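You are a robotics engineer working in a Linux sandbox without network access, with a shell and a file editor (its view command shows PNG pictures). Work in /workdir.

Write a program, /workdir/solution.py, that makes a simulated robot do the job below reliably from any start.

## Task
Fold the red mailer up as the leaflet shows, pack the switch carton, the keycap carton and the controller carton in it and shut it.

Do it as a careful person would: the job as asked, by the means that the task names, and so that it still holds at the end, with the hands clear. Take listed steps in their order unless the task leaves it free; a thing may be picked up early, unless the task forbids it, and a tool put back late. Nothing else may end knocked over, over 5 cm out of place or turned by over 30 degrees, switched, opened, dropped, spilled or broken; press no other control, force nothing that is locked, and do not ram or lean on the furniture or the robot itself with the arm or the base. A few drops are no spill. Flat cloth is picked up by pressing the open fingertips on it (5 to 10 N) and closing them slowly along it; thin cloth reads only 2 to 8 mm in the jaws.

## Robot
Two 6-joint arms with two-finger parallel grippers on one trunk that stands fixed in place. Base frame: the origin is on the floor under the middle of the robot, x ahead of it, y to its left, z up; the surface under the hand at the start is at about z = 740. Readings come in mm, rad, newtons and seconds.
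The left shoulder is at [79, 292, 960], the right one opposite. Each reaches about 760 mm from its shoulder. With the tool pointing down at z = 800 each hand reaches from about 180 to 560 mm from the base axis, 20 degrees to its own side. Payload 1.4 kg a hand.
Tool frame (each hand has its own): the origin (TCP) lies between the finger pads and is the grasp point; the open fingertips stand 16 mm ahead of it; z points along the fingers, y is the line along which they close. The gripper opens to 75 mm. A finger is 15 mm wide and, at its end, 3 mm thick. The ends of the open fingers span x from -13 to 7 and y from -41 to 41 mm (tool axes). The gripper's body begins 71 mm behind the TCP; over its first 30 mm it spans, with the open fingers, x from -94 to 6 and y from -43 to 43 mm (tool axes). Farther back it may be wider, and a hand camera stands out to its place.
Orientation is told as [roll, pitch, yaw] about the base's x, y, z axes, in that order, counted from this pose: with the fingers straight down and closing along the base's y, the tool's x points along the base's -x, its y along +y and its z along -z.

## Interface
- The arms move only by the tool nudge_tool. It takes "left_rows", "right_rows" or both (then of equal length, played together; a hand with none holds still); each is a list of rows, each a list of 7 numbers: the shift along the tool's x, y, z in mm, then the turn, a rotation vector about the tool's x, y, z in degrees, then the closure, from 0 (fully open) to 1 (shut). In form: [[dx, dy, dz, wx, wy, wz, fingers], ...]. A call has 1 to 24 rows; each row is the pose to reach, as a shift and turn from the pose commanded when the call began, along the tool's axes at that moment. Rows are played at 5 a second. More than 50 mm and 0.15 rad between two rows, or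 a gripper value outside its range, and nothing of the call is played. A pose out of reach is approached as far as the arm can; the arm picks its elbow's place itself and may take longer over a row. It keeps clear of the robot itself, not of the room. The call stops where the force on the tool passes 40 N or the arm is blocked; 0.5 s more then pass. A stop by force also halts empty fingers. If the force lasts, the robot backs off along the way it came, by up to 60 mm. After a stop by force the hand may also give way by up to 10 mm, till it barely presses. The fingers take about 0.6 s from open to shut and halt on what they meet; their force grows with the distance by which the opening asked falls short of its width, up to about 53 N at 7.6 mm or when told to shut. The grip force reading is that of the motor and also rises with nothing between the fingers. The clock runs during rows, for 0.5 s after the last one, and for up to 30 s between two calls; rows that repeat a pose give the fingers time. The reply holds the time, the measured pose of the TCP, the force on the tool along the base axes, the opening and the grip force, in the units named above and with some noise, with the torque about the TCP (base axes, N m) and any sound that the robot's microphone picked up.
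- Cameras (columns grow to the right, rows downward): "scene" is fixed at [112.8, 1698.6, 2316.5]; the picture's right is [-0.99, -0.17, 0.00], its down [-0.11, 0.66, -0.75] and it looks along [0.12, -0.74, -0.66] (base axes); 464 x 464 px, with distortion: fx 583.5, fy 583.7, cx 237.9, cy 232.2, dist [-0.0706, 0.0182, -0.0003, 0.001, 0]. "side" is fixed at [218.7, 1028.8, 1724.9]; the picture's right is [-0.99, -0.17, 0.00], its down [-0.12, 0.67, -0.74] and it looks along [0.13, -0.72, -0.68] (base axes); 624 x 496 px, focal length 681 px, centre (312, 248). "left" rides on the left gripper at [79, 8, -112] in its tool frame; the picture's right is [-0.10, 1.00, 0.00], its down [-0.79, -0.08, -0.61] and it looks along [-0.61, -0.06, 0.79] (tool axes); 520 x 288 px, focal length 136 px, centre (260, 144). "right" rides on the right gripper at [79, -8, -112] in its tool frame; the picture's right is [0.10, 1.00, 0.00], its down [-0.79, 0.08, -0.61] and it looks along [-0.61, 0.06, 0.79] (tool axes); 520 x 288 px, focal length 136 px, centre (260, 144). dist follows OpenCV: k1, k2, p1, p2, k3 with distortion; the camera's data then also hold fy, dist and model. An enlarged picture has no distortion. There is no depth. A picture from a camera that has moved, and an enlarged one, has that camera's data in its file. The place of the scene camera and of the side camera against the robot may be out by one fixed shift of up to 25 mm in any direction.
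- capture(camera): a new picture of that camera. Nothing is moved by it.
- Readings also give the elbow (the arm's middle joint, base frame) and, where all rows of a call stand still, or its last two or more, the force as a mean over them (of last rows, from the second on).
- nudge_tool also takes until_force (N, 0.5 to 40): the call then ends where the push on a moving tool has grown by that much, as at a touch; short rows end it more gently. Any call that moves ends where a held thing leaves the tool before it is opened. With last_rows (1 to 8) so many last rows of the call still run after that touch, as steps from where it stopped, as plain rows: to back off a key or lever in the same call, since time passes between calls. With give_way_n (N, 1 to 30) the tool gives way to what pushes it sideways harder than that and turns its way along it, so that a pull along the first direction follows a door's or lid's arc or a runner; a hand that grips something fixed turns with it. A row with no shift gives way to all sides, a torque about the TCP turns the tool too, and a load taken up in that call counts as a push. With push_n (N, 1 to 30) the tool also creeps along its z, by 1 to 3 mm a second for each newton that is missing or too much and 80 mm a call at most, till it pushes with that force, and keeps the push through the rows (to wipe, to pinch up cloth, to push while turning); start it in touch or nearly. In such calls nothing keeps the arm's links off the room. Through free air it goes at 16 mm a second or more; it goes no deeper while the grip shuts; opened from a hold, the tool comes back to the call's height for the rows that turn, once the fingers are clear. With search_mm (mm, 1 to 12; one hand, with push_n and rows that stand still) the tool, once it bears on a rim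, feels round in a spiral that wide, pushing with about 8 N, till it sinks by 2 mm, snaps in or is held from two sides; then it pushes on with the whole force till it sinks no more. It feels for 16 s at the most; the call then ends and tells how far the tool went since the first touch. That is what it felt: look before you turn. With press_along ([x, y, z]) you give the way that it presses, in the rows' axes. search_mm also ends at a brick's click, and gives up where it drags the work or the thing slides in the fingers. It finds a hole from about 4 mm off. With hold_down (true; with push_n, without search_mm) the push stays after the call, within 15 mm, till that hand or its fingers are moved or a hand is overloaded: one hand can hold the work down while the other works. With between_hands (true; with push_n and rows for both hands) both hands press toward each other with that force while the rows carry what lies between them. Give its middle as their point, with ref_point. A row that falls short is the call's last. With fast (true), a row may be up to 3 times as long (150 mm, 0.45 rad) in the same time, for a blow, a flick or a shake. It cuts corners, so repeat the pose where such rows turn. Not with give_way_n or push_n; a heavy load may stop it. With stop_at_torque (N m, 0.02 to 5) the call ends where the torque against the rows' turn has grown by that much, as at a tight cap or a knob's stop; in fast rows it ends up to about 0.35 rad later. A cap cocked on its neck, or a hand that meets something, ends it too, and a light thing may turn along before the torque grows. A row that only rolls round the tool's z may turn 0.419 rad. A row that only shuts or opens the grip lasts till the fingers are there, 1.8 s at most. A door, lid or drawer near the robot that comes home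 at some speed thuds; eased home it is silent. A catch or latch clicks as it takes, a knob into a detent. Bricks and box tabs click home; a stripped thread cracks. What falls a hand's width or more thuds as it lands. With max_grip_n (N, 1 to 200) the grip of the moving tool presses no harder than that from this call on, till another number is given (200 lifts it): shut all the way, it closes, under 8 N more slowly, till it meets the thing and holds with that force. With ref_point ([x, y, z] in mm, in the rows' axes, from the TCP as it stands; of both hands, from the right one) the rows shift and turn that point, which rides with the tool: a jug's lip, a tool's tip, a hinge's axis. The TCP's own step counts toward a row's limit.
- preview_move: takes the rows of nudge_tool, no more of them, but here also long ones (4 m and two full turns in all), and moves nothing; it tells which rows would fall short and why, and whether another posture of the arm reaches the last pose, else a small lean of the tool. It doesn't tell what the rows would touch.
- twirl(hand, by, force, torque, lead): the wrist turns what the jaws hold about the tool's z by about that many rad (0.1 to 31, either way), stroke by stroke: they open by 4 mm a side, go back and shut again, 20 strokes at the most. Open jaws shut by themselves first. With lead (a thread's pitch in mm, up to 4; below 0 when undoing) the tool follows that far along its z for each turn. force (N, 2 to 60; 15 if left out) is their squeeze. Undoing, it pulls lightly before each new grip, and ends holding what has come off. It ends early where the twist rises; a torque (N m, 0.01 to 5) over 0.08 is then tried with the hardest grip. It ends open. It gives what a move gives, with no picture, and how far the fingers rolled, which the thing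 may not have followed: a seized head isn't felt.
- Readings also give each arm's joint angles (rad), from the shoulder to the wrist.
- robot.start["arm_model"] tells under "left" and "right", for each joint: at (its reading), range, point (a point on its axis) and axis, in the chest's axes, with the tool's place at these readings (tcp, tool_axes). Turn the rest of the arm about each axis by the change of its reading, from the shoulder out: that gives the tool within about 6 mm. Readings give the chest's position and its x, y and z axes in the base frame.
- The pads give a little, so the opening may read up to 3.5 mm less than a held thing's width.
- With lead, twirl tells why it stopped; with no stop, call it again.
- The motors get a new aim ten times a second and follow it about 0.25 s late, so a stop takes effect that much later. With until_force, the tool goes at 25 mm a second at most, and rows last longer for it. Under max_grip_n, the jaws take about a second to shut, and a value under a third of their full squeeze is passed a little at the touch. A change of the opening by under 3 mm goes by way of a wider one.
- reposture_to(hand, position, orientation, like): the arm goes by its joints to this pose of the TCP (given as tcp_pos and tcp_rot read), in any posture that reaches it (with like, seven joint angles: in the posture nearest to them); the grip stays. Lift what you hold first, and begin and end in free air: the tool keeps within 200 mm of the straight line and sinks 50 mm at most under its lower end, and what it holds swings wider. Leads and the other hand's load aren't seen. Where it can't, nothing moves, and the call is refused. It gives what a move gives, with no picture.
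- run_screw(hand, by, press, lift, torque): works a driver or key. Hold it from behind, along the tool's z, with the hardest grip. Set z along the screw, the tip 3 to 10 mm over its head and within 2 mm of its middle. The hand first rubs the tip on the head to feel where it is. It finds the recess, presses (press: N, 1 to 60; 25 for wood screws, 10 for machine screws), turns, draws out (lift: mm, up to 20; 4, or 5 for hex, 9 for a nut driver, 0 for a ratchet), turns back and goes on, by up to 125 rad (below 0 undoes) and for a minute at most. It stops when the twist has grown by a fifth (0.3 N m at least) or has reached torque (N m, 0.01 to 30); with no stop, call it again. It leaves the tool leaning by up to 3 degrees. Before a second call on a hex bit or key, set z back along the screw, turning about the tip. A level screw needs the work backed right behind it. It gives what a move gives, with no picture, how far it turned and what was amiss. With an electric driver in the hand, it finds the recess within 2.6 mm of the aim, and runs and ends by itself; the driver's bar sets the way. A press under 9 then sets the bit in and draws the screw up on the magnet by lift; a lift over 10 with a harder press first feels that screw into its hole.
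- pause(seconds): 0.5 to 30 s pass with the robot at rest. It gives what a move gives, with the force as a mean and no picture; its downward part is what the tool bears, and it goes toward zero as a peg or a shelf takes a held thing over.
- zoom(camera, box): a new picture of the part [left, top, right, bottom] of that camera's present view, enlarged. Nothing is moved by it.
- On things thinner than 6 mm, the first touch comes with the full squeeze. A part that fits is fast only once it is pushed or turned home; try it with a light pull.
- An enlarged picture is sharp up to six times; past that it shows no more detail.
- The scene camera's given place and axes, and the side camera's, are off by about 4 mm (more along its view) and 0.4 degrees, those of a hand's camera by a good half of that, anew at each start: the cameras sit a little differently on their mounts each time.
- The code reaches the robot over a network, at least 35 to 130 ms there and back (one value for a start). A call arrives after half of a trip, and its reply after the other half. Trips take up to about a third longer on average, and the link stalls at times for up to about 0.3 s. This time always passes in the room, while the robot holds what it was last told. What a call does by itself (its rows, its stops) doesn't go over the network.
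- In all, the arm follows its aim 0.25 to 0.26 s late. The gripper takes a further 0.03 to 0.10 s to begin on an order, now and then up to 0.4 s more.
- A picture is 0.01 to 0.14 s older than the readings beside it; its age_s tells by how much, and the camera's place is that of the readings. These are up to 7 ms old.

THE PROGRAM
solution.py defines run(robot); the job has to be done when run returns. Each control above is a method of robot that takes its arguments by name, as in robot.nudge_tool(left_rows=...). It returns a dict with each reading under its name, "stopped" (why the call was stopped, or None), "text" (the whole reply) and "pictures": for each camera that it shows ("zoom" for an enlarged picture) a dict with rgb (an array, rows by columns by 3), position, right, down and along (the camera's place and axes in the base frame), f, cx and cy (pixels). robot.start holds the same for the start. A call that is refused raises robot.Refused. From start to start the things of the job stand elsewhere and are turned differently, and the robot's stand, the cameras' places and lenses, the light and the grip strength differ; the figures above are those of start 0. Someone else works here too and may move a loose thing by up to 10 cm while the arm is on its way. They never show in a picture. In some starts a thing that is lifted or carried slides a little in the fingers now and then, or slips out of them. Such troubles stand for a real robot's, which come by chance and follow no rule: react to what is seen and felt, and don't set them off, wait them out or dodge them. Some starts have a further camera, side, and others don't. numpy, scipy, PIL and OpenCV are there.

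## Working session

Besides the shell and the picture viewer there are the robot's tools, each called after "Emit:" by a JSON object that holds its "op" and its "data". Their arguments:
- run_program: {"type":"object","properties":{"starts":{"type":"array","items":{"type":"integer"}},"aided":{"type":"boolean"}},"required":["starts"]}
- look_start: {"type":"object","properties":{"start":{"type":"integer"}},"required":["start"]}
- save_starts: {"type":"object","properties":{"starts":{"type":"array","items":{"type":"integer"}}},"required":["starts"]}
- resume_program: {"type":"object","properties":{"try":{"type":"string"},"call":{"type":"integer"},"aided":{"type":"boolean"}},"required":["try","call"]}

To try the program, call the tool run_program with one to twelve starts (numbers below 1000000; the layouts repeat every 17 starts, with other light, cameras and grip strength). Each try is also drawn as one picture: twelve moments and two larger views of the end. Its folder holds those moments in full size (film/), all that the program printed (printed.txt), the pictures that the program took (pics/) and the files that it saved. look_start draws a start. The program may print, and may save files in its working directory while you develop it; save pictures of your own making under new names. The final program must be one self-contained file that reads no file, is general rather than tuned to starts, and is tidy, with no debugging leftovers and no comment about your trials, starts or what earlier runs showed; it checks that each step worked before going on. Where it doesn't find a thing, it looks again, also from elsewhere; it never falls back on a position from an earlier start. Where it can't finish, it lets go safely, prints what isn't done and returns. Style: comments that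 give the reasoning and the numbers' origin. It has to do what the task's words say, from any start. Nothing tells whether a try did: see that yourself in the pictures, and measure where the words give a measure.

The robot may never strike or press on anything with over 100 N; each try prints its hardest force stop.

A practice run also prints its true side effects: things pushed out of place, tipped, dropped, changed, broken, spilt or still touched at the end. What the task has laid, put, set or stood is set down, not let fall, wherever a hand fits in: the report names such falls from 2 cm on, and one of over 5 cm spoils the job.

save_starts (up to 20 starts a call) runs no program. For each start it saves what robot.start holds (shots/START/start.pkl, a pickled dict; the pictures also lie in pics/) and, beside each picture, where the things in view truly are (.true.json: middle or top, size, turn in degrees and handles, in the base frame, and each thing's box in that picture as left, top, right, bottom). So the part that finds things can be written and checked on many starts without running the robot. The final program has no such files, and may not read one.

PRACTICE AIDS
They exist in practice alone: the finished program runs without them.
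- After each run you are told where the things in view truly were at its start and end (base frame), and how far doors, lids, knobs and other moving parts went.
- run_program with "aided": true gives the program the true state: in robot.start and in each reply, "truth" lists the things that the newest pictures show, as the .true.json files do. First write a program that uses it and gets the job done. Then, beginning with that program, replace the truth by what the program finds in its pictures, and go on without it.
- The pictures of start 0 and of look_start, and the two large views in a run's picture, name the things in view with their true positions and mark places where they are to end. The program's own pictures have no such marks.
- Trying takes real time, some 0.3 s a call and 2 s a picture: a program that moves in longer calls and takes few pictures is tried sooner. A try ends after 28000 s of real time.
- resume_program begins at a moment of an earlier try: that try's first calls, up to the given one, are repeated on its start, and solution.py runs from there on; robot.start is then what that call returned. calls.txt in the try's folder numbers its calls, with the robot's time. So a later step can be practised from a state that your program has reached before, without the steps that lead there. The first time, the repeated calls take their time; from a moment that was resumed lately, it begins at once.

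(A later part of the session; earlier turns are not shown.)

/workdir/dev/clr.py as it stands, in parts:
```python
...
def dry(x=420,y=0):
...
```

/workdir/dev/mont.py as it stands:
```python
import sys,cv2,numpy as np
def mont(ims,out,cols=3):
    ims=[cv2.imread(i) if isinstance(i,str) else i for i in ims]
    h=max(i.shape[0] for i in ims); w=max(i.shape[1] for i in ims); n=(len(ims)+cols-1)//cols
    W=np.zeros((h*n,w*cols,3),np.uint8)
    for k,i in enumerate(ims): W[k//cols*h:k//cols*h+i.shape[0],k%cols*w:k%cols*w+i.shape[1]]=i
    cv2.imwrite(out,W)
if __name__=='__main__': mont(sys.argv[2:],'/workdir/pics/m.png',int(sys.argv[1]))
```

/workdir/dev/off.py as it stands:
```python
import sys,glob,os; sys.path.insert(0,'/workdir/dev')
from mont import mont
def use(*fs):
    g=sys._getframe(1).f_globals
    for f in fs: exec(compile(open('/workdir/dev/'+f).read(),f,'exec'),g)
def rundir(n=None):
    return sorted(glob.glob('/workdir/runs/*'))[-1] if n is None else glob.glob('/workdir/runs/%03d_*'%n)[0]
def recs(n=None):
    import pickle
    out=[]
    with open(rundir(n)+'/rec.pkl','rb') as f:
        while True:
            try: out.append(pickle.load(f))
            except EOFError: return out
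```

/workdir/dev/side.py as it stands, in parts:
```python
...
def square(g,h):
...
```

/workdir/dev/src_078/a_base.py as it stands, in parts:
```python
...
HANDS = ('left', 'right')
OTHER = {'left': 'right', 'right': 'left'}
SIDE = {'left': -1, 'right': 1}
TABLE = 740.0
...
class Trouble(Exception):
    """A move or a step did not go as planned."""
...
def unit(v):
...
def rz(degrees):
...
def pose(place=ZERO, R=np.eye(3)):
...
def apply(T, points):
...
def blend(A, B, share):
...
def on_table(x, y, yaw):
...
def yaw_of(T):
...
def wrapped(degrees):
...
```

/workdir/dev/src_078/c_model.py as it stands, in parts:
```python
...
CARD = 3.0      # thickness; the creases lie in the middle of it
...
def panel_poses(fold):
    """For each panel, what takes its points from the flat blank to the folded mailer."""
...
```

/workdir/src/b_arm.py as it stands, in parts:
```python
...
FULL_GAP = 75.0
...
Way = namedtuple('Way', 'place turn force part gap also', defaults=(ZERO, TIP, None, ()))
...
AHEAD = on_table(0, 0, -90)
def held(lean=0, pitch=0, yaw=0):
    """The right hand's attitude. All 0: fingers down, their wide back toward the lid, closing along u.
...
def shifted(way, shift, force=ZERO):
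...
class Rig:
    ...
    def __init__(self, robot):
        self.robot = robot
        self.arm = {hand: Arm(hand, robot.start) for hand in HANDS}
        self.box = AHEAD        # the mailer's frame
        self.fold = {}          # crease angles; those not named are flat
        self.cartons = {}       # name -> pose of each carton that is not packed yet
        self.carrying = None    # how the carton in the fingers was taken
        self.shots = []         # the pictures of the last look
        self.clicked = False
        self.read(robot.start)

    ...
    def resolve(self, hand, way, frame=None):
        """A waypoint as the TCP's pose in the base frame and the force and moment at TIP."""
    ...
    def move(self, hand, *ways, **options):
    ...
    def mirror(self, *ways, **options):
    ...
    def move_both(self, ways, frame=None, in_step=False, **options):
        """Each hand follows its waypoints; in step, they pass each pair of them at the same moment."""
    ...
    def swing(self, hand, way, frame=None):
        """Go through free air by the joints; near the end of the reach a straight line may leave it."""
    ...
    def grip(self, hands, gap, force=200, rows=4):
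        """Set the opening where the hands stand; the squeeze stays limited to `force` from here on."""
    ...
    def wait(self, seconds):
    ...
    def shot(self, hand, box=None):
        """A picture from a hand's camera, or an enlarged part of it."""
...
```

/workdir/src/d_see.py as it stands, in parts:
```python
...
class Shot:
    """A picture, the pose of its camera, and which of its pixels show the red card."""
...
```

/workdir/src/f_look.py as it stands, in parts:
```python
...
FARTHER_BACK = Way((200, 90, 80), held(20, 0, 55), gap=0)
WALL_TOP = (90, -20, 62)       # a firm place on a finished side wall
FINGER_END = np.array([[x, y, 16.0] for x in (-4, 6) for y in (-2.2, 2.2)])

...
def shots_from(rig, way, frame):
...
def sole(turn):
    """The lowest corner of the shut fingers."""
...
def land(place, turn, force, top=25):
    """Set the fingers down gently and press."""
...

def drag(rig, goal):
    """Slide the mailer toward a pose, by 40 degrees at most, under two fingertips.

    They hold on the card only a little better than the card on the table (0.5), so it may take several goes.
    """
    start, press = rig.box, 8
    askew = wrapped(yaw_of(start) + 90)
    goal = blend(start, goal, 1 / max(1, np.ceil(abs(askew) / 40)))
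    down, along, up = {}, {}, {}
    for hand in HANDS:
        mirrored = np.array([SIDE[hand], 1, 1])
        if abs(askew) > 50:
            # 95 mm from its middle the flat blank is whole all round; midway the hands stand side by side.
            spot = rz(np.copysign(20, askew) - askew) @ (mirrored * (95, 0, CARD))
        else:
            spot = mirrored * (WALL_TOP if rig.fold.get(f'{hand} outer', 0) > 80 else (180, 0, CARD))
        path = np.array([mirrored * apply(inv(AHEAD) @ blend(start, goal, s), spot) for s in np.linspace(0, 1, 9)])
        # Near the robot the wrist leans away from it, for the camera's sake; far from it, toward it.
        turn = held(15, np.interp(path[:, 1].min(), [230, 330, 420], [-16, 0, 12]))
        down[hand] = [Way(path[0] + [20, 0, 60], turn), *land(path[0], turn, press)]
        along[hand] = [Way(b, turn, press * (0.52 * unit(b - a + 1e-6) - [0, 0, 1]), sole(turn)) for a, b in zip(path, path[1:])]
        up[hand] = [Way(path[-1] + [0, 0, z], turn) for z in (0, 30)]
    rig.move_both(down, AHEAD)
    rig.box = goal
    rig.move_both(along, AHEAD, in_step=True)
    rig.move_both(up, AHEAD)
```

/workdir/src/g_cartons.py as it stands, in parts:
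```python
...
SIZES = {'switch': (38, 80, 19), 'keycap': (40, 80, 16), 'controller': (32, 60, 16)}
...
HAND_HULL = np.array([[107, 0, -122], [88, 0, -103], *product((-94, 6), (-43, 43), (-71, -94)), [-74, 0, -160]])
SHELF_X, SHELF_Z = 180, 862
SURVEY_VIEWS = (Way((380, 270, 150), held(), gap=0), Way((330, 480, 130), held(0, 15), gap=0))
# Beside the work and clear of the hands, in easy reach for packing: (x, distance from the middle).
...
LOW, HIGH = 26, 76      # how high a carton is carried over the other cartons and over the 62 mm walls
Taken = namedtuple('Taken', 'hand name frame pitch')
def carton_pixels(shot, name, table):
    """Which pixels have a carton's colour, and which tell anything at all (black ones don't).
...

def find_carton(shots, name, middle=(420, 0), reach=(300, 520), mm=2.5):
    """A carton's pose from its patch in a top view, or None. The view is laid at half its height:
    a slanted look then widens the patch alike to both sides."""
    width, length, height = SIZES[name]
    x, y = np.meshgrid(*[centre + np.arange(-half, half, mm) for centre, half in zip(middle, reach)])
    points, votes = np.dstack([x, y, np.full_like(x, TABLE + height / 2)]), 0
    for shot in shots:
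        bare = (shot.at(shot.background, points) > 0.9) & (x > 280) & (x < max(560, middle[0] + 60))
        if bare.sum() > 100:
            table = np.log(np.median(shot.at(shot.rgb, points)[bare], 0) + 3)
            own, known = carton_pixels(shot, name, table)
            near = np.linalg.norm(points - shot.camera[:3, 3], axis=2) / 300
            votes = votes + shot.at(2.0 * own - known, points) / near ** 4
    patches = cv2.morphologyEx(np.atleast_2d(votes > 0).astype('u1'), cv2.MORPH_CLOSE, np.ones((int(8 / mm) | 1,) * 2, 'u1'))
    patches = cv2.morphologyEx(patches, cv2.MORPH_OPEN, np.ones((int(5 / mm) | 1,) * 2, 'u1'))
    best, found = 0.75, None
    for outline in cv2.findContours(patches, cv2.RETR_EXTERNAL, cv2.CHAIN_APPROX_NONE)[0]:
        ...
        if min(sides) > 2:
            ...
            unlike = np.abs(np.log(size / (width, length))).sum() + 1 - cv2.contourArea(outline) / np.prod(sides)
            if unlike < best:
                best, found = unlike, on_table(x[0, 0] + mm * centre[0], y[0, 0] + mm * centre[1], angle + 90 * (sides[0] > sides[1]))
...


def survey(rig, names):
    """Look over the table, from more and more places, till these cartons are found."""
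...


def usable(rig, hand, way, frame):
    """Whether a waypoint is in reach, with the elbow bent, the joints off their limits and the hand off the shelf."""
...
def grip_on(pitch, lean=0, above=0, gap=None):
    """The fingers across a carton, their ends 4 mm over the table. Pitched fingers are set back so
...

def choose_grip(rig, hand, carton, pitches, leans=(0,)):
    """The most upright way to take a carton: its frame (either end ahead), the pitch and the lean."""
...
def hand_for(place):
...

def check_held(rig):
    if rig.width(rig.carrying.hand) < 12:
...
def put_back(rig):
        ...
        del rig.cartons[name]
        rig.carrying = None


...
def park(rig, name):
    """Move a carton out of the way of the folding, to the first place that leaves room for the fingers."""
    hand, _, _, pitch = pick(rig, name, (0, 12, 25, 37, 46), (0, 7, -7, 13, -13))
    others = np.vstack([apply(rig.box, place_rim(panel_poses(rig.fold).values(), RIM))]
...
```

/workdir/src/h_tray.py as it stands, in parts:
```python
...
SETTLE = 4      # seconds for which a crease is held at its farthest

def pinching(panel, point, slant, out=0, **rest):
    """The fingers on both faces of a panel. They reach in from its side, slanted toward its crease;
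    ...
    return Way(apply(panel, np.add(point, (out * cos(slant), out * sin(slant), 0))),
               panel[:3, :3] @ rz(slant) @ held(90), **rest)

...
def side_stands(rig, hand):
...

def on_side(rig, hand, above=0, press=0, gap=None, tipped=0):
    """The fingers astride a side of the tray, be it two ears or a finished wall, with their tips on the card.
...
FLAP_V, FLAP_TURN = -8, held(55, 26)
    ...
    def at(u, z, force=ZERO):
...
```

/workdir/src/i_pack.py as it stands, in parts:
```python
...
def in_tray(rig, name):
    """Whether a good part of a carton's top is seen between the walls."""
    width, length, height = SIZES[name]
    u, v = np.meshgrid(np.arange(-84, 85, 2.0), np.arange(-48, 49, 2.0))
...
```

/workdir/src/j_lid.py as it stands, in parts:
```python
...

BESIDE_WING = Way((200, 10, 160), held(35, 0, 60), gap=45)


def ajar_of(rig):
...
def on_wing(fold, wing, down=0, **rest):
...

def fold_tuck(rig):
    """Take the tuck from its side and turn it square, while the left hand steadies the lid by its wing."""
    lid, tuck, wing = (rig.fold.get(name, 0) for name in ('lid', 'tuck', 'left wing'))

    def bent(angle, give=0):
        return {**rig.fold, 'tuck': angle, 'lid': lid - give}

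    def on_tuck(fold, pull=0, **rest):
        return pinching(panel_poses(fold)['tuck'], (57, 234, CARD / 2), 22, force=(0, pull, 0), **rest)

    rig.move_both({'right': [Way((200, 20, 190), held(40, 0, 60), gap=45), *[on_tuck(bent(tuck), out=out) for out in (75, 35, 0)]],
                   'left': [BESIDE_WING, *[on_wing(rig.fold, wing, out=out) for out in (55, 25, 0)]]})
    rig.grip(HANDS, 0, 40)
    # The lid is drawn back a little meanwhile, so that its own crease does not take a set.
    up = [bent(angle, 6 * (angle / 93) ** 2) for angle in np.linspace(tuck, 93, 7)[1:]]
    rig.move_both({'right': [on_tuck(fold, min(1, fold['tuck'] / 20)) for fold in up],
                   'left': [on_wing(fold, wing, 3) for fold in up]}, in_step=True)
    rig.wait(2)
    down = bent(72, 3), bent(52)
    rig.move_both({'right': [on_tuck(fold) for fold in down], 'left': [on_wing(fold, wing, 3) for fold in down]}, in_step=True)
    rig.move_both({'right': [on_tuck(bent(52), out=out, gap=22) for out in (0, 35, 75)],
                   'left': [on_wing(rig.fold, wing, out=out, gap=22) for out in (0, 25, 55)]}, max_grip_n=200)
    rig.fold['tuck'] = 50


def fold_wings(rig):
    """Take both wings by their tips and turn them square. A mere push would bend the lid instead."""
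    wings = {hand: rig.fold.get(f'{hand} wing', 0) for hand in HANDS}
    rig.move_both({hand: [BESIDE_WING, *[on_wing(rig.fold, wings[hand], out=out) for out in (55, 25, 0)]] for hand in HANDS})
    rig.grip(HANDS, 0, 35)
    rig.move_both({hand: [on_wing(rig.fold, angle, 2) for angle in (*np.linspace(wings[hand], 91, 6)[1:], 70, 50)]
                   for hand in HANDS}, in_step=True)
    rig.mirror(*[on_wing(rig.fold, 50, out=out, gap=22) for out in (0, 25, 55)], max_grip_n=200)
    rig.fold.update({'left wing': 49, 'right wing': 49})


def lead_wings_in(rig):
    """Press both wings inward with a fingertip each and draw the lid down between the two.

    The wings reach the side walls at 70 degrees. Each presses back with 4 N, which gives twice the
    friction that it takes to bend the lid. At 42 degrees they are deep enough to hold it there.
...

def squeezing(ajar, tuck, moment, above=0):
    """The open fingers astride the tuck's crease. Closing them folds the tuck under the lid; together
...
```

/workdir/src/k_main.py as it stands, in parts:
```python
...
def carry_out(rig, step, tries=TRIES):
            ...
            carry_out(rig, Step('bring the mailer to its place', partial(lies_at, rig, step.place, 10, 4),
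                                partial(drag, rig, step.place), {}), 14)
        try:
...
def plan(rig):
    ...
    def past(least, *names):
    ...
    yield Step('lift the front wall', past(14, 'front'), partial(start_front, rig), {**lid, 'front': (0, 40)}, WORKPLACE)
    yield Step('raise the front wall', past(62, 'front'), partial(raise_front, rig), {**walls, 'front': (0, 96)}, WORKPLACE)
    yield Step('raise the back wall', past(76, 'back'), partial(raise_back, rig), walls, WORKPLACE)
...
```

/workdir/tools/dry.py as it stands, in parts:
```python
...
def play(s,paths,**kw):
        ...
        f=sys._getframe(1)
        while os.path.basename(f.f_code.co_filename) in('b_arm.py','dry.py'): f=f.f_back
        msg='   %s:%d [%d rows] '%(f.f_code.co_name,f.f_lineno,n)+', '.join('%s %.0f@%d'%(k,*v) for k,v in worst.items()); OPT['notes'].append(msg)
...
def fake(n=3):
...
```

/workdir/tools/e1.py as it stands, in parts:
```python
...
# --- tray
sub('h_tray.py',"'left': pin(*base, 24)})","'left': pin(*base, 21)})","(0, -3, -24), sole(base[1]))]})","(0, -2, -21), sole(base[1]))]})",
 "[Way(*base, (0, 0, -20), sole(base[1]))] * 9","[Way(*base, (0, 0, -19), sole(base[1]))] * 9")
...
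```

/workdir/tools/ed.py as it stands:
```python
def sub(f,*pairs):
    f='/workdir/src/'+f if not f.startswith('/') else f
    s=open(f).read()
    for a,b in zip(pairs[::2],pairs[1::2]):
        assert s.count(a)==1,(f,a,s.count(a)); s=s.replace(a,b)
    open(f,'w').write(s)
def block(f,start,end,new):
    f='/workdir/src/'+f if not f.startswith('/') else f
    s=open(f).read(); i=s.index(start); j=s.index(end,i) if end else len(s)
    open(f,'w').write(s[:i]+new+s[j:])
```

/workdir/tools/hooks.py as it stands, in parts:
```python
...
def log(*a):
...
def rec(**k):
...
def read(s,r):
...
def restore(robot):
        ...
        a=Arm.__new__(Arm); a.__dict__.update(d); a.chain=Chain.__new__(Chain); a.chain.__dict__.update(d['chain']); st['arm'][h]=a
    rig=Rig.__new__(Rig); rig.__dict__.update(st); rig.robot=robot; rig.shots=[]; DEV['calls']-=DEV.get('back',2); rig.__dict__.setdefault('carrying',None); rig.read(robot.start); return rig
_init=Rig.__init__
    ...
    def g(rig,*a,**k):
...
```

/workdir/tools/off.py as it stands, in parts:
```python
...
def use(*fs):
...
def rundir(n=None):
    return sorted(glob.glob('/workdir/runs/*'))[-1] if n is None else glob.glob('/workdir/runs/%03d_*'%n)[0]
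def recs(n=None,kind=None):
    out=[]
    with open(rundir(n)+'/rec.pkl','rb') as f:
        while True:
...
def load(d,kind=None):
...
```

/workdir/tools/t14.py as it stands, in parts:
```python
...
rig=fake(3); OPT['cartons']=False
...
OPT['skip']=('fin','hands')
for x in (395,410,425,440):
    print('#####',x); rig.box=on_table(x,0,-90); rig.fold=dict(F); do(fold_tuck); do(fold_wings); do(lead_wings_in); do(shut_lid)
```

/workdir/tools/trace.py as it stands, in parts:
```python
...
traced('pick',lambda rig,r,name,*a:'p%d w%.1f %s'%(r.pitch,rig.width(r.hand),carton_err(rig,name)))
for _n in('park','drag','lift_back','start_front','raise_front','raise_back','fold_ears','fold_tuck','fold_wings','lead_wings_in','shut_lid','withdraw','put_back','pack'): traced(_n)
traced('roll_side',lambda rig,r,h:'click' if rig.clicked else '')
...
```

```bash
cd /workdir/tools; cat > e2.py <<'E'
from ed import *
sub('h_tray.py','def pinching(panel, point, slant, out=0, **rest):','def pinching(panel, point, slant, out=0, lean=90, **rest):',
 'panel[:3, :3] @ rz(slant) @ held(90), **rest)','panel[:3, :3] @ rz(slant) @ held(lean), **rest)')
block('j_lid.py','def fold_tuck','def squeezing','''def fold_tuck(rig):
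    """Take the tuck from its side and turn it square, while the left hand steadies the lid by its wing."""
    start, wing = rig.fold.get('tuck', 0), rig.fold.get('left wing', 0)

    def bent(tuck, share):
        # The lid is drawn back to 98 degrees meanwhile, so that its own crease does not take a set.
        return {**rig.fold, 'tuck': tuck, 'lid': rig.fold.get('lid', 0) - share * (98 - ajar_of(rig))}

    def on_tuck(tuck, share, **rest):
        # Toward the end the wrist stays a little high, which keeps it off its limit.
        return pinching(panel_poses(bent(tuck, share))['tuck'], (57, 234, CARD / 2), 15, lean=90 + 4 * (tuck / 93) ** 2,
                        force=(0, share, 0), **rest)

    rig.move_both({'right': [Way((200, 20, 190), held(40, 0, 60), gap=45), *[on_tuck(start, 0, out=out) for out in (75, 35, 0)]],
                   'left': [BESIDE_WING, *[on_wing(rig.fold, wing, out=out) for out in (55, 25, 0)]]})
    rig.grip(HANDS, 0, 40)
    for steps in (np.linspace((start, 0), (93, 1), 7)[1:], [(93, 1)] * 10, ((72, 0.5), (52, 0))):
        rig.move_both({'right': [on_tuck(*step) for step in steps],
                       'left': [on_wing(bent(*step), wing, 3) for step in steps]}, in_step=True)
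    rig.move_both({'right': [on_tuck(52, 0, out=out, gap=22) for out in (0, 35, 75)],
                   'left': [on_wing(rig.fold, wing, out=out, gap=22) for out in (0, 25, 55)]}, max_grip_n=200)
    rig.fold['tuck'] = 50


def fold_wings(rig):
    """Take both wings by their tips and turn them square. A mere push would shove the tray away."""
    wings = {hand: rig.fold.get(f'{hand} wing', 0) for hand in HANDS}
    rig.move_both({hand: [BESIDE_WING, *[on_wing(rig.fold, wings[hand], out=out) for out in (55, 25, 0)]] for hand in HANDS})
    rig.grip(HANDS, 0, 35)
    rig.move_both({hand: [on_wing(rig.fold, angle, 2) for angle in np.linspace(wings[hand], 97, 6)[1:]] for hand in HANDS},
                  in_step=True)
    rig.wait(2 * SETTLE)
    rig.mirror(on_wing(rig.fold, 75, 2), on_wing(rig.fold, 54))
    rig.mirror(*[on_wing(rig.fold, 54, out=out, gap=22) for out in (0, 25, 55)], max_grip_n=200)
    rig.fold.update({'left wing': 53, 'right wing': 53})


def lead_wings_in(rig):
    """Press both wings inward with a fingertip each and draw the lid down between the two.

    The fingers push straight at each other and a little down, so that the tray stays. The wings reach
    the side walls at 70 degrees. Each presses back with 4 N, which gives twice the friction that it
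    takes to bend the lid. At 42 degrees they are deep enough to hold it there.
    """
    start, leaning = ajar_of(rig), rig.fold['back']

    def against(ajar, wing, force=0, down=0, off=0):
        back = np.interp(ajar, [75, 97], [90, leaning])
        panel = panel_poses({'back': back, 'lid': 180 - ajar - back, 'right wing': wing})['right wing']
        return Way(apply(panel, (107, 176, 0)) + [off, 0, off / 3], FLAP_TURN, (-force, 0, -down), (1, 2.2, 16), 0)

    def bending(wing):
        first = against(start, wing + 6)
        return [*[shifted(first, (off, 0, off / 3)) for off in (70, 28, 12)],
                *[against(start, *step) for step in np.linspace((wing + 6, 0.7, 0), (98, 4, 1), 5)]]

    rig.move_both({hand: bending(rig.fold[f'{hand} wing']) for hand in HANDS}, in_step=True)
    rig.mirror(*[against(*step) for step in np.linspace((start - 6, 99, 4, 1), (42, 104, 4, 1.4), 9)])
    rig.mirror(against(42, 94, 2.5, 0.6), against(42, 88), against(42, 88, off=25), against(42, 88, off=70))
    rig.fold.update({'back': 90, 'lid': 46, 'left wing': 88, 'right wing': 88})


''')
E
python3 e2.py; sed -i 's/for x in (395,410,425,440)/for x in (405,425,445)/' t14.py; sed -i 's/^do(roll_side.*; F=/rig.fold.update({f"{h} {n}":a for h in HANDS for n,a in(("outer",90),("top",81),("inner",99),("front ear",90),("back ear",90))},front=84); F=/; s/^rig.box=on_table(425,0,-90); rig.fold={.front.:25.*/lk()/' t14.py; python3 t14.py
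```

```text
##### 405
== fold_tuck
== fold_wings
   fold_wings:46 [20 rows] LINKS m5/m5 -10@19
== lead_wings_in
== shut_lid
   shut_lid:107 [5 rows] l.rail-tuck 2@4
   shut_lid:108 [10 rows] l.rail-tuck -1@9, l.rail-lid -1@8
   shut_lid:110 [4 rows] l.rail-lid -1@1, l.rail-tuck -1@1
##### 425
== fold_tuck
== fold_wings
   fold_wings:46 [20 rows] LINKS m5/m5 -6@19
== lead_wings_in
== shut_lid
   shut_lid:107 [5 rows] l.rail-tuck 2@4
   shut_lid:108 [10 rows] l.rail-tuck -1@9, l.rail-lid -1@8
   shut_lid:110 [4 rows] l.rail-lid -1@1, l.rail-tuck -1@1
##### 445
== fold_tuck
== fold_wings
   fold_wings:46 [20 rows] LINKS m5/m5 -2@19
== lead_wings_in
== shut_lid
   shut_lid:107 [5 rows] l.rail-tuck 2@4
   shut_lid:108 [10 rows] l.rail-tuck -1@9, l.rail-lid -1@8
   shut_lid:110 [4 rows] l.rail-lid -1@1, l.rail-tuck -1@1
```

```bash
cd /workdir/tools; cat > e3.py <<'E'
from ed import *
sub('j_lid.py','''    rig.move_both({hand: [on_wing(rig.fold, angle, 2) for angle in np.linspace(wings[hand], 97, 6)[1:]] for hand in HANDS},
                  in_step=True)
    rig.wait(2 * SETTLE)
    rig.mirror(on_wing(rig.fold, 75, 2), on_wing(rig.fold, 54))
''','''    rig.move_both({hand: [on_wing(rig.fold, angle, 2) for angle in np.linspace(wings[hand], 80, 5)[1:]] for hand in HANDS},
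                  in_step=True)
    for hand in HANDS:      # beyond 90 degrees the two wrists would meet, so they take turns
        rig.move_both({hand: [on_wing(rig.fold, angle, 2) for angle in (89, 99)],
                       OTHER[hand]: [on_wing(rig.fold, 80, 2)]})
        rig.wait(SETTLE)
        rig.move(hand, on_wing(rig.fold, 80, 2))
    rig.mirror(on_wing(rig.fold, 67, 2), on_wing(rig.fold, 54))
''','''        rig.move_both({hand: [on_wing(rig.fold, angle, 2) for angle in (89, 99)],
                       OTHER[hand]: [on_wing(rig.fold, 80, 2)]})
''','''        rig.move(hand, on_wing(rig.fold, 89, 2), on_wing(rig.fold, 99, 2))
''')
E
python3 e3.py; python3 t14.py | grep -v shut_lid; cat > t15.py <<'E'
from dry import *
rig=fake(3); a=rig.arm['right']
for y in(-100,-217,-300,-400,-500,-560):
    print(y,*['%d:%s'%(x,''.join('#' if all(usable(rig,'right',Way((0,0,z),held(0,p)),on_table(x,y,-90)) for z in(16,64)) else '.' for p in(-16,0,12,25,37,46,55))) for x in(170,200,240,300,500,560,600,640,680,720,750)])
T=pickle.load(open('/workdir/dev/truth.pkl','rb'))
import dry
for sx in(180,195):
  dry.SHELF_X=sx; globals()['SHELF_X']=sx; usable.__globals__['SHELF_X']=sx
  for n in range(17):
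    o=[]
    for name in SIZES:
        e=T[n][name+' carton']; c=on_table(*e['centre'][:2],e['yaw']-90); g=choose_grip(rig,hand_for(c),c,(0,12,25,37,46))
        if g is None or g[1]>12 or c[0,3]<260: o.append('%s %d %d y%d: %s'%(name,*c[:2,3],e['yaw'],g and g[1]))
    if o: print(sx,n,o)
E
python3 t15.py
```

```text
##### 405
== fold_tuck
== fold_wings
== lead_wings_in
##### 425
== fold_tuck
== fold_wings
== lead_wings_in
##### 445
== fold_tuck
== fold_wings
== lead_wings_in
-100 170:#...... 200:##..... 240:##..... 300:###.... 500:..##### 560:...#### 600:...#### 640:....### 680:.....## 720:......# 750:.......
-217 170:#...... 200:##..... 240:##..... 300:###.... 500:.###### 560:..##### 600:...#### 640:...#### 680:....### 720:.....## 750:......#
-300 170:#...... 200:##..... 240:##..... 300:###.... 500:.###### 560:..##### 600:...#### 640:...#### 680:....### 720:.....## 750:......#
-400 170:#...... 200:##..... 240:##..... 300:###.... 500:.###### 560:..##### 600:...#### 640:...#### 680:....### 720:.....## 750:......#
-500 170:#...... 200:##..... 240:##..... 300:###.... 500:..##### 560:...#### 600:...#### 640:....### 680:.....## 720:......# 750:.......
-560 170:#...... 200:##..... 240:##..... 300:###.... 500:..##### 560:...#### 600:....### 640:....### 680:.....## 720:....... 750:.......
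180 2 ['keycap 680 -217 y-28: 37']
180 4 ['controller 204 -381 y86: None']
180 7 ['switch 564 121 y-76: 25']
180 10 ['controller 220 -316 y38: 0']
180 13 ['switch 605 250 y71: None']
180 15 ['switch 637 331 y-59: 37']
180 16 ['switch 611 299 y-78: None']
195 2 ['keycap 680 -217 y-28: 37']
195 4 ['controller 204 -381 y86: None']
195 7 ['switch 564 121 y-76: 25']
195 10 ['controller 220 -316 y38: None']
195 13 ['switch 605 250 y71: None']
195 15 ['switch 637 331 y-59: 37']
195 16 ['switch 611 299 y-78: None']
```

```bash
cd /workdir/tools; cat > e4.py <<'E'
from ed import *
block('g_cartons.py','def choose_grip','def check_held','''def choose_grip(rig, hand, frames, pitches):
    """The first pitch and frame in which the hand can come down on a carton, or None."""
    for pitch, frame in product(pitches, frames):
        if all(usable(rig, hand, grip_on(pitch, 0, above), frame) for above in (60, 0)):
            return frame, pitch
    return None


def hand_for(place):
    return 'left' if place[1, 3] > 0 else 'right'


def slide_nearer(rig, hand, name, pitch):
    """Slide a carton under a fingertip, by up to 10 cm, toward where it can be taken whichever way it lies."""
    carton, turn = rig.cartons[name], held(0, pitch)
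    frame, top = on_table(*carton[:2, 3], -90), np.array([0, 0, SIZES[name][2]])
    way = np.array([375 - abs(carton[1, 3]), 440 - carton[0, 3], 0])
    way *= min(1, 100 / np.linalg.norm(way))
    rig.move(hand, *land(top, turn, 5), *[sliding(top + share * way, turn, way, 5) for share in np.linspace(0.2, 1, 5)],
             Way(top + way, turn), Way(top + way + [0, 0, 45], turn), frame=frame)
    rig.cartons[name] = pose(frame[:3, :3] @ (way * [SIDE[hand], 1, 1])) @ carton


def pick(rig, name, pitches):
    """Take a carton up, with a close look just before."""
    width = SIZES[name][0]
    for _ in range(7):
        if name not in rig.cartons:
            survey(rig, [name])
        carton = rig.cartons[name]
        hand, ends = hand_for(carton), sorted((carton, carton @ pose(R=rz(180))), key=lambda frame: -frame[0, 1])
        grip = choose_grip(rig, hand, ends, pitches)
        touch = grip or choose_grip(rig, hand, [on_table(*carton[:2, 3], -90)], (0, -16, 25, 37, 46))
        if touch is None:
            raise Trouble(f'the {name} carton lies out of reach')
        frame, pitch = touch
        rig.swing(hand, grip_on(pitch, 0, 60, FULL_GAP), frame)
        seen = find_carton([rig.shot(hand, [160, 10, 360, 170])], name, frame[:2, 3], (90, 90), 1)
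        if seen is None:
            del rig.cartons[name]
            continue
        rig.cartons[name] = seen = seen @ pose(R=rz(180 * (seen[:3, 0] @ frame[:3, 0] < 0)))
        if np.linalg.norm((seen - frame)[:2, 3]) > 25 or grip and abs(wrapped(yaw_of(seen) - yaw_of(frame))) > 15:
            continue
        if grip is None:
            slide_nearer(rig, hand, name, pitch)
            continue
        rig.move(hand, *[grip_on(pitch, 0, above, width + 24) for above in (28, 12, 0, 0)], frame=seen)
        rig.grip([hand], 0, 20)
        if 12 < rig.width(hand) < width + 6:
            rig.carrying = Taken(hand, name, seen, pitch)
            rig.move(hand, grip_on(pitch, 0, LOW), frame=seen)
            return rig.carrying
        rig.grip([hand], FULL_GAP)
        rig.move(hand, grip_on(pitch, 0, 60), frame=seen)
    raise Trouble(f'the {name} carton could not be picked up')


''')
sub('g_cartons.py','pick(rig, name, (0, 12, 25, 37, 46), (0, 7, -7, 13, -13))','pick(rig, name, (0, 12, 25, 37))','SHELF_X, SHELF_Z = 180, 862','SHELF_X, SHELF_Z = 190, 862')
sub('f_look.py','''def drag(rig, goal):
    """Slide the mailer toward a pose, by 40 degrees at most, under two fingertips.

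    They hold on the card only a little better than the card on the table (0.5), so it may take several goes.
    """
''','''def sliding(place, turn, direction, press):
    """A fingertip that takes something along. It holds (0.75) only a little better than the table (0.5)."""
    return Way(place, turn, press * (0.52 * unit(direction + 1e-6) - [0, 0, 1]), sole(turn))


def drag(rig, goal):
    """Slide the mailer toward a pose, by 40 degrees at most, under two fingertips."""
''',
"spot = mirrored * (WALL_TOP if rig.fold.get(f'{hand} outer', 0) > 80 else (180, 0, CARD))","spot = mirrored * (180, 0, CARD)",
"[Way(b, turn, press * (0.52 * unit(b - a + 1e-6) - [0, 0, 1]), sole(turn)) for a, b in zip(path, path[1:])]","[sliding(b, turn, b - a, press) for a, b in zip(path, path[1:])]",
"WALL_TOP = (90, -20, 62)       # a firm place on a finished side wall\n","")
sub('j_lid.py','BESIDE_WING = Way((200, 10, 160), held(35, 0, 60), gap=45)\n','BESIDE_WING = Way((200, 10, 160), held(35, 0, 60), gap=45)\nWALL_TOP = (90, -20, 62)        # a firm place on a finished side wall\n')
sub('h_tray.py','def on_side(rig, hand, above','''def shift_mailer(rig, goal):
    """Bring the mailer to a pose: by its right side wall once that is finished, else under the fingertips."""
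    def astride(above, gap=None):
        return Way((89.8, -25, 32 + above), held(0, 18), gap=gap)

    if not side_stands(rig, 'right'):
        drag(rig, goal)
        return
    rig.move('right', shifted(astride(70, 28), (30, -20, 0)), astride(45), astride(0), astride(0))
    rig.grip(['right'], 0, 25)
    start, rig.box = rig.box, goal
    rig.move('right', *[rig.resolve('right', astride(0), blend(start, goal, share)) for share in (0.25, 0.5, 0.75, 1, 1, 1)])
    rig.move('right', astride(0, 28), astride(45), shifted(astride(70), (30, -20, 0)), max_grip_n=200)


def on_side(rig, hand, above''')
sub('b_arm.py',"        self.carrying = None    # how","        self.packed = set()     # the cartons that were set down in the tray\n        self.carrying = None    # how")
sub('i_pack.py',"    rig.carrying = None\n","    rig.packed.add(name)\n    rig.carrying = None\n",
 '''    """Whether a good part of a carton's top is seen between the walls."""
''','''    """Whether a carton was set down there and a good part of its top is seen between the walls."""
    if name not in rig.packed:
        return False
''')
sub('k_main.py','partial(drag, rig, step.place)','partial(shift_mailer, rig, step.place)',"past(62, 'front')","past(77, 'front')")
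E
python3 e4.py; sed -i "s/for _n in('park','drag',/for _n in('park','shift_mailer','slide_nearer',/" trace.py; sed -i 's/\^drag  c/^shift_mailer  c/' lg.sh; sed -i "s/rig.__dict__.setdefault('carrying',None);/rig.__dict__.setdefault('packed',set(SIZES)-set(rig.cartons));/" hooks.py
cat > t16.py <<'E'
from off import *
use('hooks.py')
for d in('080_start7','080_start15','080_start0'):
    S=[r for r in load(d,'shot') if r['tag']=='survey']
    S=[r for r in S if r['call']<S[0]['call']+9]
    shots=[Shot(r['pic'],r['camera']) for r in S]
    T=pickle.load(open('/workdir/dev/truth.pkl','rb'))[int(d.split('start')[1])]
    for k in(2,4,6):
      if k<=len(shots):
        print(d,k,[(n,None if c is None else (c[:2,3]-T[n+' carton']['centre'][:2]).round().tolist()) for n in SIZES for c in [find_carton(shots[:k],n)]])
    print([(n,T[n+' carton']['centre'][:2]) for n in SIZES])
    mont([np.ascontiguousarray(s.rgb[...,::-1].astype('u1')) for s in shots],'/workdir/pics/sv_%s.png'%d,2)
E
python3 t16.py; grep -n "survey\|calibrate" ../runs/080_start7/log.txt ../runs/080_start15/log.txt | cut -c1-170
```

```text
080_start7 2 [('switch', None), ('keycap', [18.0, 8.0]), ('controller', [14.0, 8.0])]
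080_start7 4 [('switch', None), ('keycap', [18.0, 9.0]), ('controller', [14.0, 8.0])]
080_start7 6 [('switch', None), ('keycap', [17.0, 8.0]), ('controller', [14.0, 8.0])]
[('switch', [564.0, 121.0]), ('keycap', [475.0, -419.0]), ('controller', [343.0, -302.0])]
080_start15 2 [('switch', None), ('keycap', [-5.0, 1.0]), ('controller', [3.0, 2.0])]
080_start15 4 [('switch', None), ('keycap', [-4.0, 1.0]), ('controller', [-418.0, 506.0])]
080_start15 6 [('switch', None), ('keycap', [-5.0, 2.0]), ('controller', [1.0, 5.0])]
[('switch', [637.0, 331.0]), ('keycap', [496.0, -133.0]), ('controller', [586.0, -184.0])]
080_start0 2 [('switch', [-14.0, 7.0]), ('keycap', [-8.0, 7.0]), ('controller', [137.0, 42.0])]
[('switch', [330.0, 392.0]), ('keycap', [537.0, -183.0]), ('controller', [434.0, -224.0])]
../runs/080_start7/log.txt:1:calibrate  c29 t28 err 9 7 0.6
../runs/080_start7/log.txt:2:XX survey  call 38 Trouble('a carton is not to be seen')
../runs/080_start7/log.txt:3:calibrate  c67 t70 err 9 7 0.5
../runs/080_start7/log.txt:4:survey  c76 t80 s 570 130 (6 9 3) k 491 -412 (16 7 0) c 356 -295 (13 7 1)
../runs/080_start15/log.txt:1:calibrate  c29 t28 err -8 -0 0.4
../runs/080_start15/log.txt:2:XX survey  call 38 Trouble('a carton is not to be seen')
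../runs/080_start15/log.txt:3:calibrate  c67 t69 err -8 0 0.4
../runs/080_start15/log.txt:4:XX survey  call 76 Trouble('a carton is not to be seen')
../runs/080_start15/log.txt:5:calibrate  c105 t109 err -8 -0 0.5
../runs/080_start15/log.txt:6:survey  c114 t120 s 634 330 (-3 -1 3) k 492 -131 (-4 2 -0) c 586 -179 (-0 5 2)
```

```bash
cd /workdir; python3 dev/mont.py 2 pics/sv_080_start7.png pics/sv_080_start15.png; python3 -c "
import cv2; i=cv2.imread('pics/m.png'); print(i.shape); cv2.imwrite('pics/m.png',cv2.resize(i,None,fx=.8,fy=.8,interpolation=cv2.INTER_AREA))"
```

```text
(864, 2080, 3)
```

View /workdir/pics/m.png

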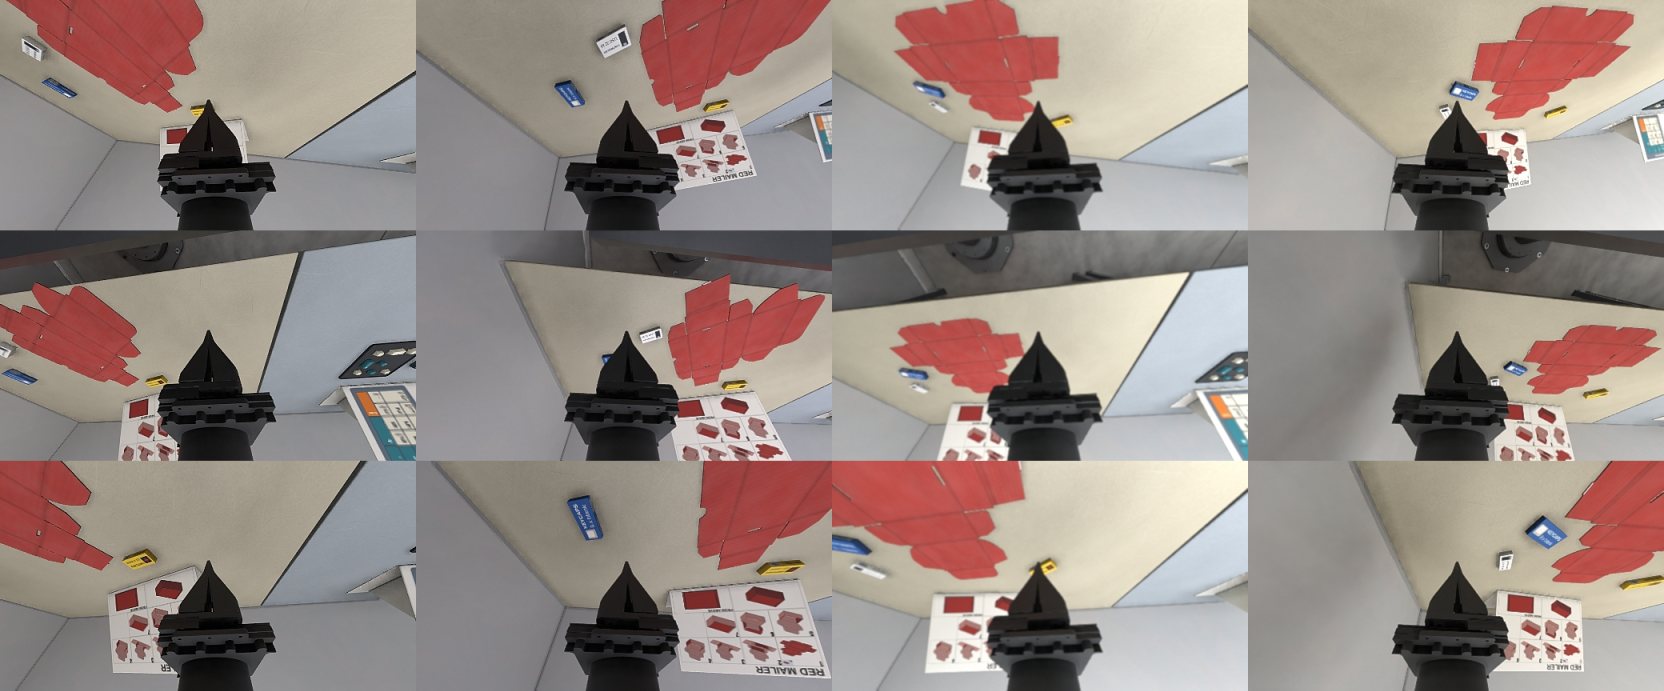

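```bash
cd /workdir/tools; cat > t16.py <<'E'
from off import *
use('hooks.py')
import inspect
src=open('/workdir/src/g_cartons.py').read(); src=src[src.index('def find_carton'):src.index('def survey')]
src=src.replace('def find_carton','def cands').replace('best, found = 0.75, None','found=[]')
src=src[:src.index('            if unlike < best')]+"            found.append((unlike,np.array([x[0, 0] + mm * centre[0], y[0, 0] + mm * centre[1]]),size,cv2.contourArea(outline) / np.prod(sides)))\n    return found\n"
exec(src)
seen=set()
for d in sorted(glob.glob('/workdir/runs/0[78]*_start*'),reverse=True):
    d=os.path.basename(d); n=int(d.split('start')[1])
    if n in seen or not os.path.exists('/workdir/runs/'+d+'/rec.pkl'): continue
    S=[r for r in load(d,'shot') if r['tag']=='survey']
    if not S: continue
    seen.add(n); S=[r for r in S if r['call']<S[0]['call']+9]
    shots=[Shot(r['pic'],r['camera']) for r in S]
    T=pickle.load(open('/workdir/dev/truth.pkl','rb'))[n%17]
    for k in(2,4,6):
      if k<=len(shots):
        o=[]
        for name in SIZES:
            C=cands(shots[:k],name); good=[c for c in C if np.linalg.norm(c[1]-T[name+' carton']['centre'][:2])<45]; bad=[c for c in C if np.linalg.norm(c[1]-T[name+' carton']['centre'][:2])>=45]
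            g=min(good,key=lambda c:c[0]) if good else None; b=min(bad,key=lambda c:c[0]) if bad else None
            o.append('%s %s | %s'%(name[0],'-' if g is None else '%.2f'%g[0]+(' %s f%.2f'%(g[2].round().astype(int).tolist(),g[3]) if g[0]>.6 else ''),'-' if b is None else '%.2f'%b[0]+(' at %s'%b[1].round().astype(int).tolist() if b[0]<1.2 else '')))
        print(n,k,' ;  '.join(o))
E
python3 t16.py
```

```text
8 2 s 0.83 [58, 98] f0.79 | - ;  k 0.66 [54, 88] f0.73 | - ;  c 0.77 [43, 74] f0.73 | 1.00 at [500, -345]
8 4 s 0.85 [56, 100] f0.77 | - ;  k 0.65 [54, 87] f0.73 | - ;  c 0.59 | 1.01 at [499, -346]
8 6 s 0.63 [54, 90] f0.84 | - ;  k 0.47 | - ;  c 0.52 | 1.09 at [492, -344]
6 2 s 0.64 [49, 100] f0.83 | - ;  k 0.48 | - ;  c 0.72 [50, 66] f0.83 | 0.88 at [325, -394]
5 2 s - | 0.75 at [509, 133] ;  k 0.57 | - ;  c 0.35 | 0.84 at [495, -461]
4 2 s 0.57 | - ;  k 0.49 | - ;  c - | 0.82 at [481, -290]
4 4 s 0.57 | - ;  k 0.51 | - ;  c 0.34 | 0.94 at [484, -290]
3 2 s 0.60 | - ;  k 0.60 | - ;  c 0.61 [40, 74] f0.83 | 0.95 at [690, -100]
10 2 s 0.68 [52, 97] f0.83 | - ;  k 0.81 [56, 80] f0.52 | - ;  c 0.45 | 1.03 at [478, -245]
10 4 s 0.64 [52, 96] f0.85 | - ;  k 0.83 [54, 87] f0.55 | - ;  c 0.66 [44, 71] f0.81 | 1.12 at [162, -490]
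10 6 s 0.50 | - ;  k 0.59 | - ;  c 0.66 [44, 71] f0.81 | 1.05 at [504, -275]
9 2 s 0.40 | - ;  k 0.53 | - ;  c 0.48 | 0.88 at [503, -151]
7 2 s 0.88 [66, 91] f0.80 | - ;  k 0.56 | - ;  c 0.42 | 0.75 at [527, -409]
7 4 s 0.77 [61, 89] f0.81 | - ;  k 0.55 | - ;  c 0.41 | 0.75 at [527, -409]
7 6 s 0.77 [55, 99] f0.81 | - ;  k 0.49 | - ;  c 0.41 | 0.78 at [184, -489]
2 2 s 0.59 | - ;  k 0.48 | - ;  c 0.56 | 1.13 at [659, -167]
15 2 s 0.84 [59, 95] f0.77 | - ;  k 0.68 [48, 89] f0.61 | - ;  c 0.67 [41, 72] f0.75 | 1.01 at [486, -159]
15 4 s 0.84 [59, 95] f0.77 | - ;  k 0.61 [47, 89] f0.65 | - ;  c 0.66 [41, 72] f0.77 | 0.54 at [168, 322]
15 6 s 0.82 [55, 100] f0.77 | - ;  k 0.53 | - ;  c 0.39 | 0.54 at [168, 322]
1 2 s 0.87 [65, 88] f0.75 | - ;  k 0.61 [43, 87] f0.56 | - ;  c 0.57 | 1.52
1 4 s 0.80 [62, 89] f0.80 | - ;  k 0.64 [43, 89] f0.54 | - ;  c 0.60 [44, 69] f0.85 | 1.18 at [662, -329]
1 6 s 0.71 [53, 95] f0.79 | - ;  k 0.64 [43, 86] f0.50 | - ;  c 0.40 | 0.99 at [507, -302]
0 2 s 0.51 | - ;  k 0.68 [52, 83] f0.62 | - ;  c 0.62 [41, 74] f0.84 | 0.58 at [571, -182]
12 2 s 0.47 | - ;  k 0.62 [51, 89] f0.72 | - ;  c 0.51 | 1.49
14 2 s 0.67 [50, 98] f0.81 | - ;  k 0.61 [45, 88] f0.60 | - ;  c 0.55 | 1.25
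```

```bash
cd /workdir/tools; cat > e5.py <<'E'
from ed import *
block('g_cartons.py','def find_carton','def usable','''def find_carton(shots, name, middle=(420, 0), reach=(300, 520), mm=2.5, doubted=()):
    """A carton's pose from its patch in a top view, or None; patches at `doubted` places come last.

    The view is laid at half the carton's height: a slanted look then widens the patch alike to both
    sides, by up to that height."""
    width, length, height = SIZES[name]
    x, y = np.meshgrid(*[centre + np.arange(-half, half, mm) for centre, half in zip(middle, reach)])
    points, votes = np.dstack([x, y, np.full_like(x, TABLE + height / 2)]), 0
    for shot in shots:
        bare = (shot.at(shot.background, points) > 0.9) & (x > 280) & (x < max(560, middle[0] + 60))
        if bare.sum() > 100:
            table = np.log(np.median(shot.at(shot.rgb, points)[bare], 0) + 3)
            own, known = carton_pixels(shot, name, table)
            near = np.linalg.norm(points - shot.camera[:3, 3], axis=2) / 300
            votes = votes + shot.at(2.0 * own - known, points) / near ** 4
    patches = cv2.morphologyEx(np.atleast_2d(votes > 0).astype('u1'), cv2.MORPH_CLOSE, np.ones((int(8 / mm) | 1,) * 2, 'u1'))
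    patches = cv2.morphologyEx(patches, cv2.MORPH_OPEN, np.ones((int(5 / mm) | 1,) * 2, 'u1'))
    best, found = np.inf, None
    for outline in cv2.findContours(patches, cv2.RETR_EXTERNAL, cv2.CHAIN_APPROX_NONE)[0]:
        centre, sides, angle = cv2.minAreaRect(outline)
        if min(sides) > 2:
            place, size = np.array([x[0, 0], y[0, 0]]) + mm * np.array(centre), (np.sort(sides) + 1) * mm
            likely = np.clip(size, (width + 3, length + 3), (width + height, length + height))
            unlike = 1.5 * np.abs(np.log(size / likely)).sum() + 1 - cv2.contourArea(outline) / np.prod(sides)
            rank = unlike + sum(np.linalg.norm(place - other) < 30 for other in doubted)
            if unlike < 0.8 and rank < best:
                best, found = rank, on_table(*place, angle + 90 * (sides[0] > sides[1]))
    return found


def survey(rig, names):
    """Look over the table from several places for these cartons. They are a little different each time."""
    aside = 20 * (len(rig.doubted) % 3 - 1)
    shots = [shot for way in SURVEY_VIEWS for shot in shots_from(rig, shifted(way, (aside, 0, aside)), AHEAD)]
    for name in names:
        carton = find_carton(shots, name, doubted=rig.doubted)
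        if carton is not None:
            rig.cartons[name] = carton


''')
sub('g_cartons.py',"SURVEY_VIEWS = (Way((380, 270, 150), held(), gap=0), Way((330, 480, 130), held(0, 15), gap=0))",
"SURVEY_VIEWS = Way((380, 270, 170), held(), gap=0), Way((350, 480, 150), held(0, 15)), Way((240, 400, 170), held(10, 15))",
'''    for _ in range(7):
        if name not in rig.cartons:
            survey(rig, [name])
        carton = rig.cartons[name]
''','''    for _ in range(8):
        if name not in rig.cartons:
            survey(rig, [name])
        carton = rig.cartons.get(name, AHEAD)
''','''        if touch is None:
            raise Trouble(f'the {name} carton lies out of reach')
        frame, pitch = touch
        rig.swing(hand, grip_on(pitch, 0, 60, FULL_GAP), frame)
        seen = find_carton([rig.shot(hand, [160, 10, 360, 170])], name, frame[:2, 3], (90, 90), 1)
        if seen is None:
            del rig.cartons[name]
            continue
''','''        seen = None
        if touch:
            frame, pitch = touch
            rig.swing(hand, grip_on(pitch, 0, 60, FULL_GAP), frame)
            seen = find_carton([rig.shot(hand, [160, 10, 360, 170])], name, frame[:2, 3], (90, 90), 1)
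        if seen is None:
            rig.doubted.append(rig.cartons.pop(name, AHEAD)[:2, 3])
            continue
''')
sub('b_arm.py',"        self.packed = set()","        self.doubted = []       # places where a carton was sought in vain\n        self.packed = set()")
E
python3 e5.py; python3 - <<'E'
s=open('t16.py').read()
s=s.replace("src=src.replace('def find_carton','def cands').replace('best, found = 0.75, None','found=[]')","src=src.replace('def find_carton','def cands').replace('best, found = np.inf, None','found=[]')").replace("'            if unlike < best'","'            if unlike < 0.8'")
s+='''
print('close')
for d in sorted(glob.glob('/workdir/runs/08[02]_start*')):
    o=[]
    for r in load(os.path.basename(d),'shot'):
        if r['tag']=='pick':
            sh=Shot(r['pic'],r['camera']); p=apply(r['camera'],[0,0,1]); c=r['camera'][:3,3]; p=c+(p-c)*(749-c[2])/(p-c)[2]
            name=min(r['cartons'],key=lambda n:np.linalg.norm(r['cartons'][n][:2,3]-p[:2])); C=sorted(c[0] for c in cands([sh],name,r['cartons'][name][:2,3],(90,90),1))
            o.append(name[0]+'/'.join('%.2f'%c for c in C[:2]))
    print(os.path.basename(d),*o)
'''
open('t16.py','w').write(s)
E
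python3 t16.py
```

```text
8 2 s 0.23 | - ;  k 0.27 | - ;  c 0.27 | 1.25
8 4 s 0.25 | - ;  k 0.27 | - ;  c 0.15 | 1.25
8 6 s 0.16 | - ;  k 0.27 | - ;  c 0.14 | 1.52
6 2 s 0.19 | - ;  k 0.27 | - ;  c 0.24 | 1.35
5 2 s - | 0.22 at [509, 133] ;  k 0.31 | - ;  c 0.11 | 1.03 at [495, -461]
4 2 s 0.19 | - ;  k 0.29 | - ;  c - | 0.90 at [481, -290]
4 4 s 0.19 | - ;  k 0.29 | - ;  c 0.10 | 0.97 at [484, -290]
3 2 s 0.24 | - ;  k 0.30 | - ;  c 0.17 | 0.99 at [690, -100]
10 2 s 0.17 | - ;  k 0.53 | - ;  c 0.15 | 0.65 at [695, 1]
10 4 s 0.15 | - ;  k 0.45 | - ;  c 0.19 | 0.74 at [524, -274]
10 6 s 0.23 | - ;  k 0.40 | - ;  c 0.19 | 1.17 at [695, 129]
9 2 s 0.09 | - ;  k 0.40 | - ;  c 0.12 | 0.55 at [547, -195]
7 2 s 0.43 | - ;  k 0.29 | - ;  c 0.16 | 0.88 at [683, 285]
7 4 s 0.28 | - ;  k 0.29 | - ;  c 0.15 | 0.36 at [184, -489]
7 6 s 0.19 | - ;  k 0.28 | - ;  c 0.15 | 0.36 at [184, -489]
2 2 s 0.22 | - ;  k 0.24 | - ;  c 0.18 | 0.67 at [659, -167]
15 2 s 0.27 | - ;  k 0.39 | - ;  c 0.25 | 1.61
15 4 s 0.27 | - ;  k 0.35 | - ;  c 0.23 | 0.49 at [168, 322]
15 6 s 0.25 | - ;  k 0.31 | - ;  c 0.15 | 0.49 at [168, 322]
1 2 s 0.44 | - ;  k 0.44 | - ;  c 0.14 | 1.04 at [538, -324]
1 4 s 0.32 | - ;  k 0.46 | - ;  c 0.15 | 1.04 at [538, -324]
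1 6 s 0.21 | - ;  k 0.50 | - ;  c 0.13 | 1.11 at [507, -302]
0 2 s 0.18 | - ;  k 0.38 | - ;  c 0.16 | 0.53 at [571, -182]
12 2 s 0.11 | - ;  k 0.28 | - ;  c 0.14 | 1.12 at [686, -80]
14 2 s 0.19 | - ;  k 0.40 | - ;  c 0.16 | 0.68 at [526, -268]
close
080_start0 s0.06 c0.47/5.41 c c0.07 s0.04 k0.24 k0.21 k0.19 k0.19
080_start1 s0.06 k0.22 c0.07
080_start15 s0.20 k0.21 c0.06 s0.02 k0.08
080_start2 s0.06 k0.37 k0.76
080_start7 s0.08 c0.08 s0.03 k0.28 k0.41 k0.21 k0.21 k0.21 k0.20 k0.21
080_start9 s0.05 k0.06 c0.07
082_start10 s0.06 k0.23 c0.09/1.46 s0.01 k0.05 c0.03
082_start3 s0.17 k0.24 c0.06 s0.03 k0.19 c0.07
082_start4 s0.17 k0.22 c0.06/1.36
082_start5 s0.06 k0.23 c0.06 s0.05 s0.03 k0.19
082_start6 s0.06 s0.31/6.64 s0.06 k0.26 c0.08/2.16 s0.05 c0.02/1.12
082_start8 s0.20 k0.20 c0.07
```

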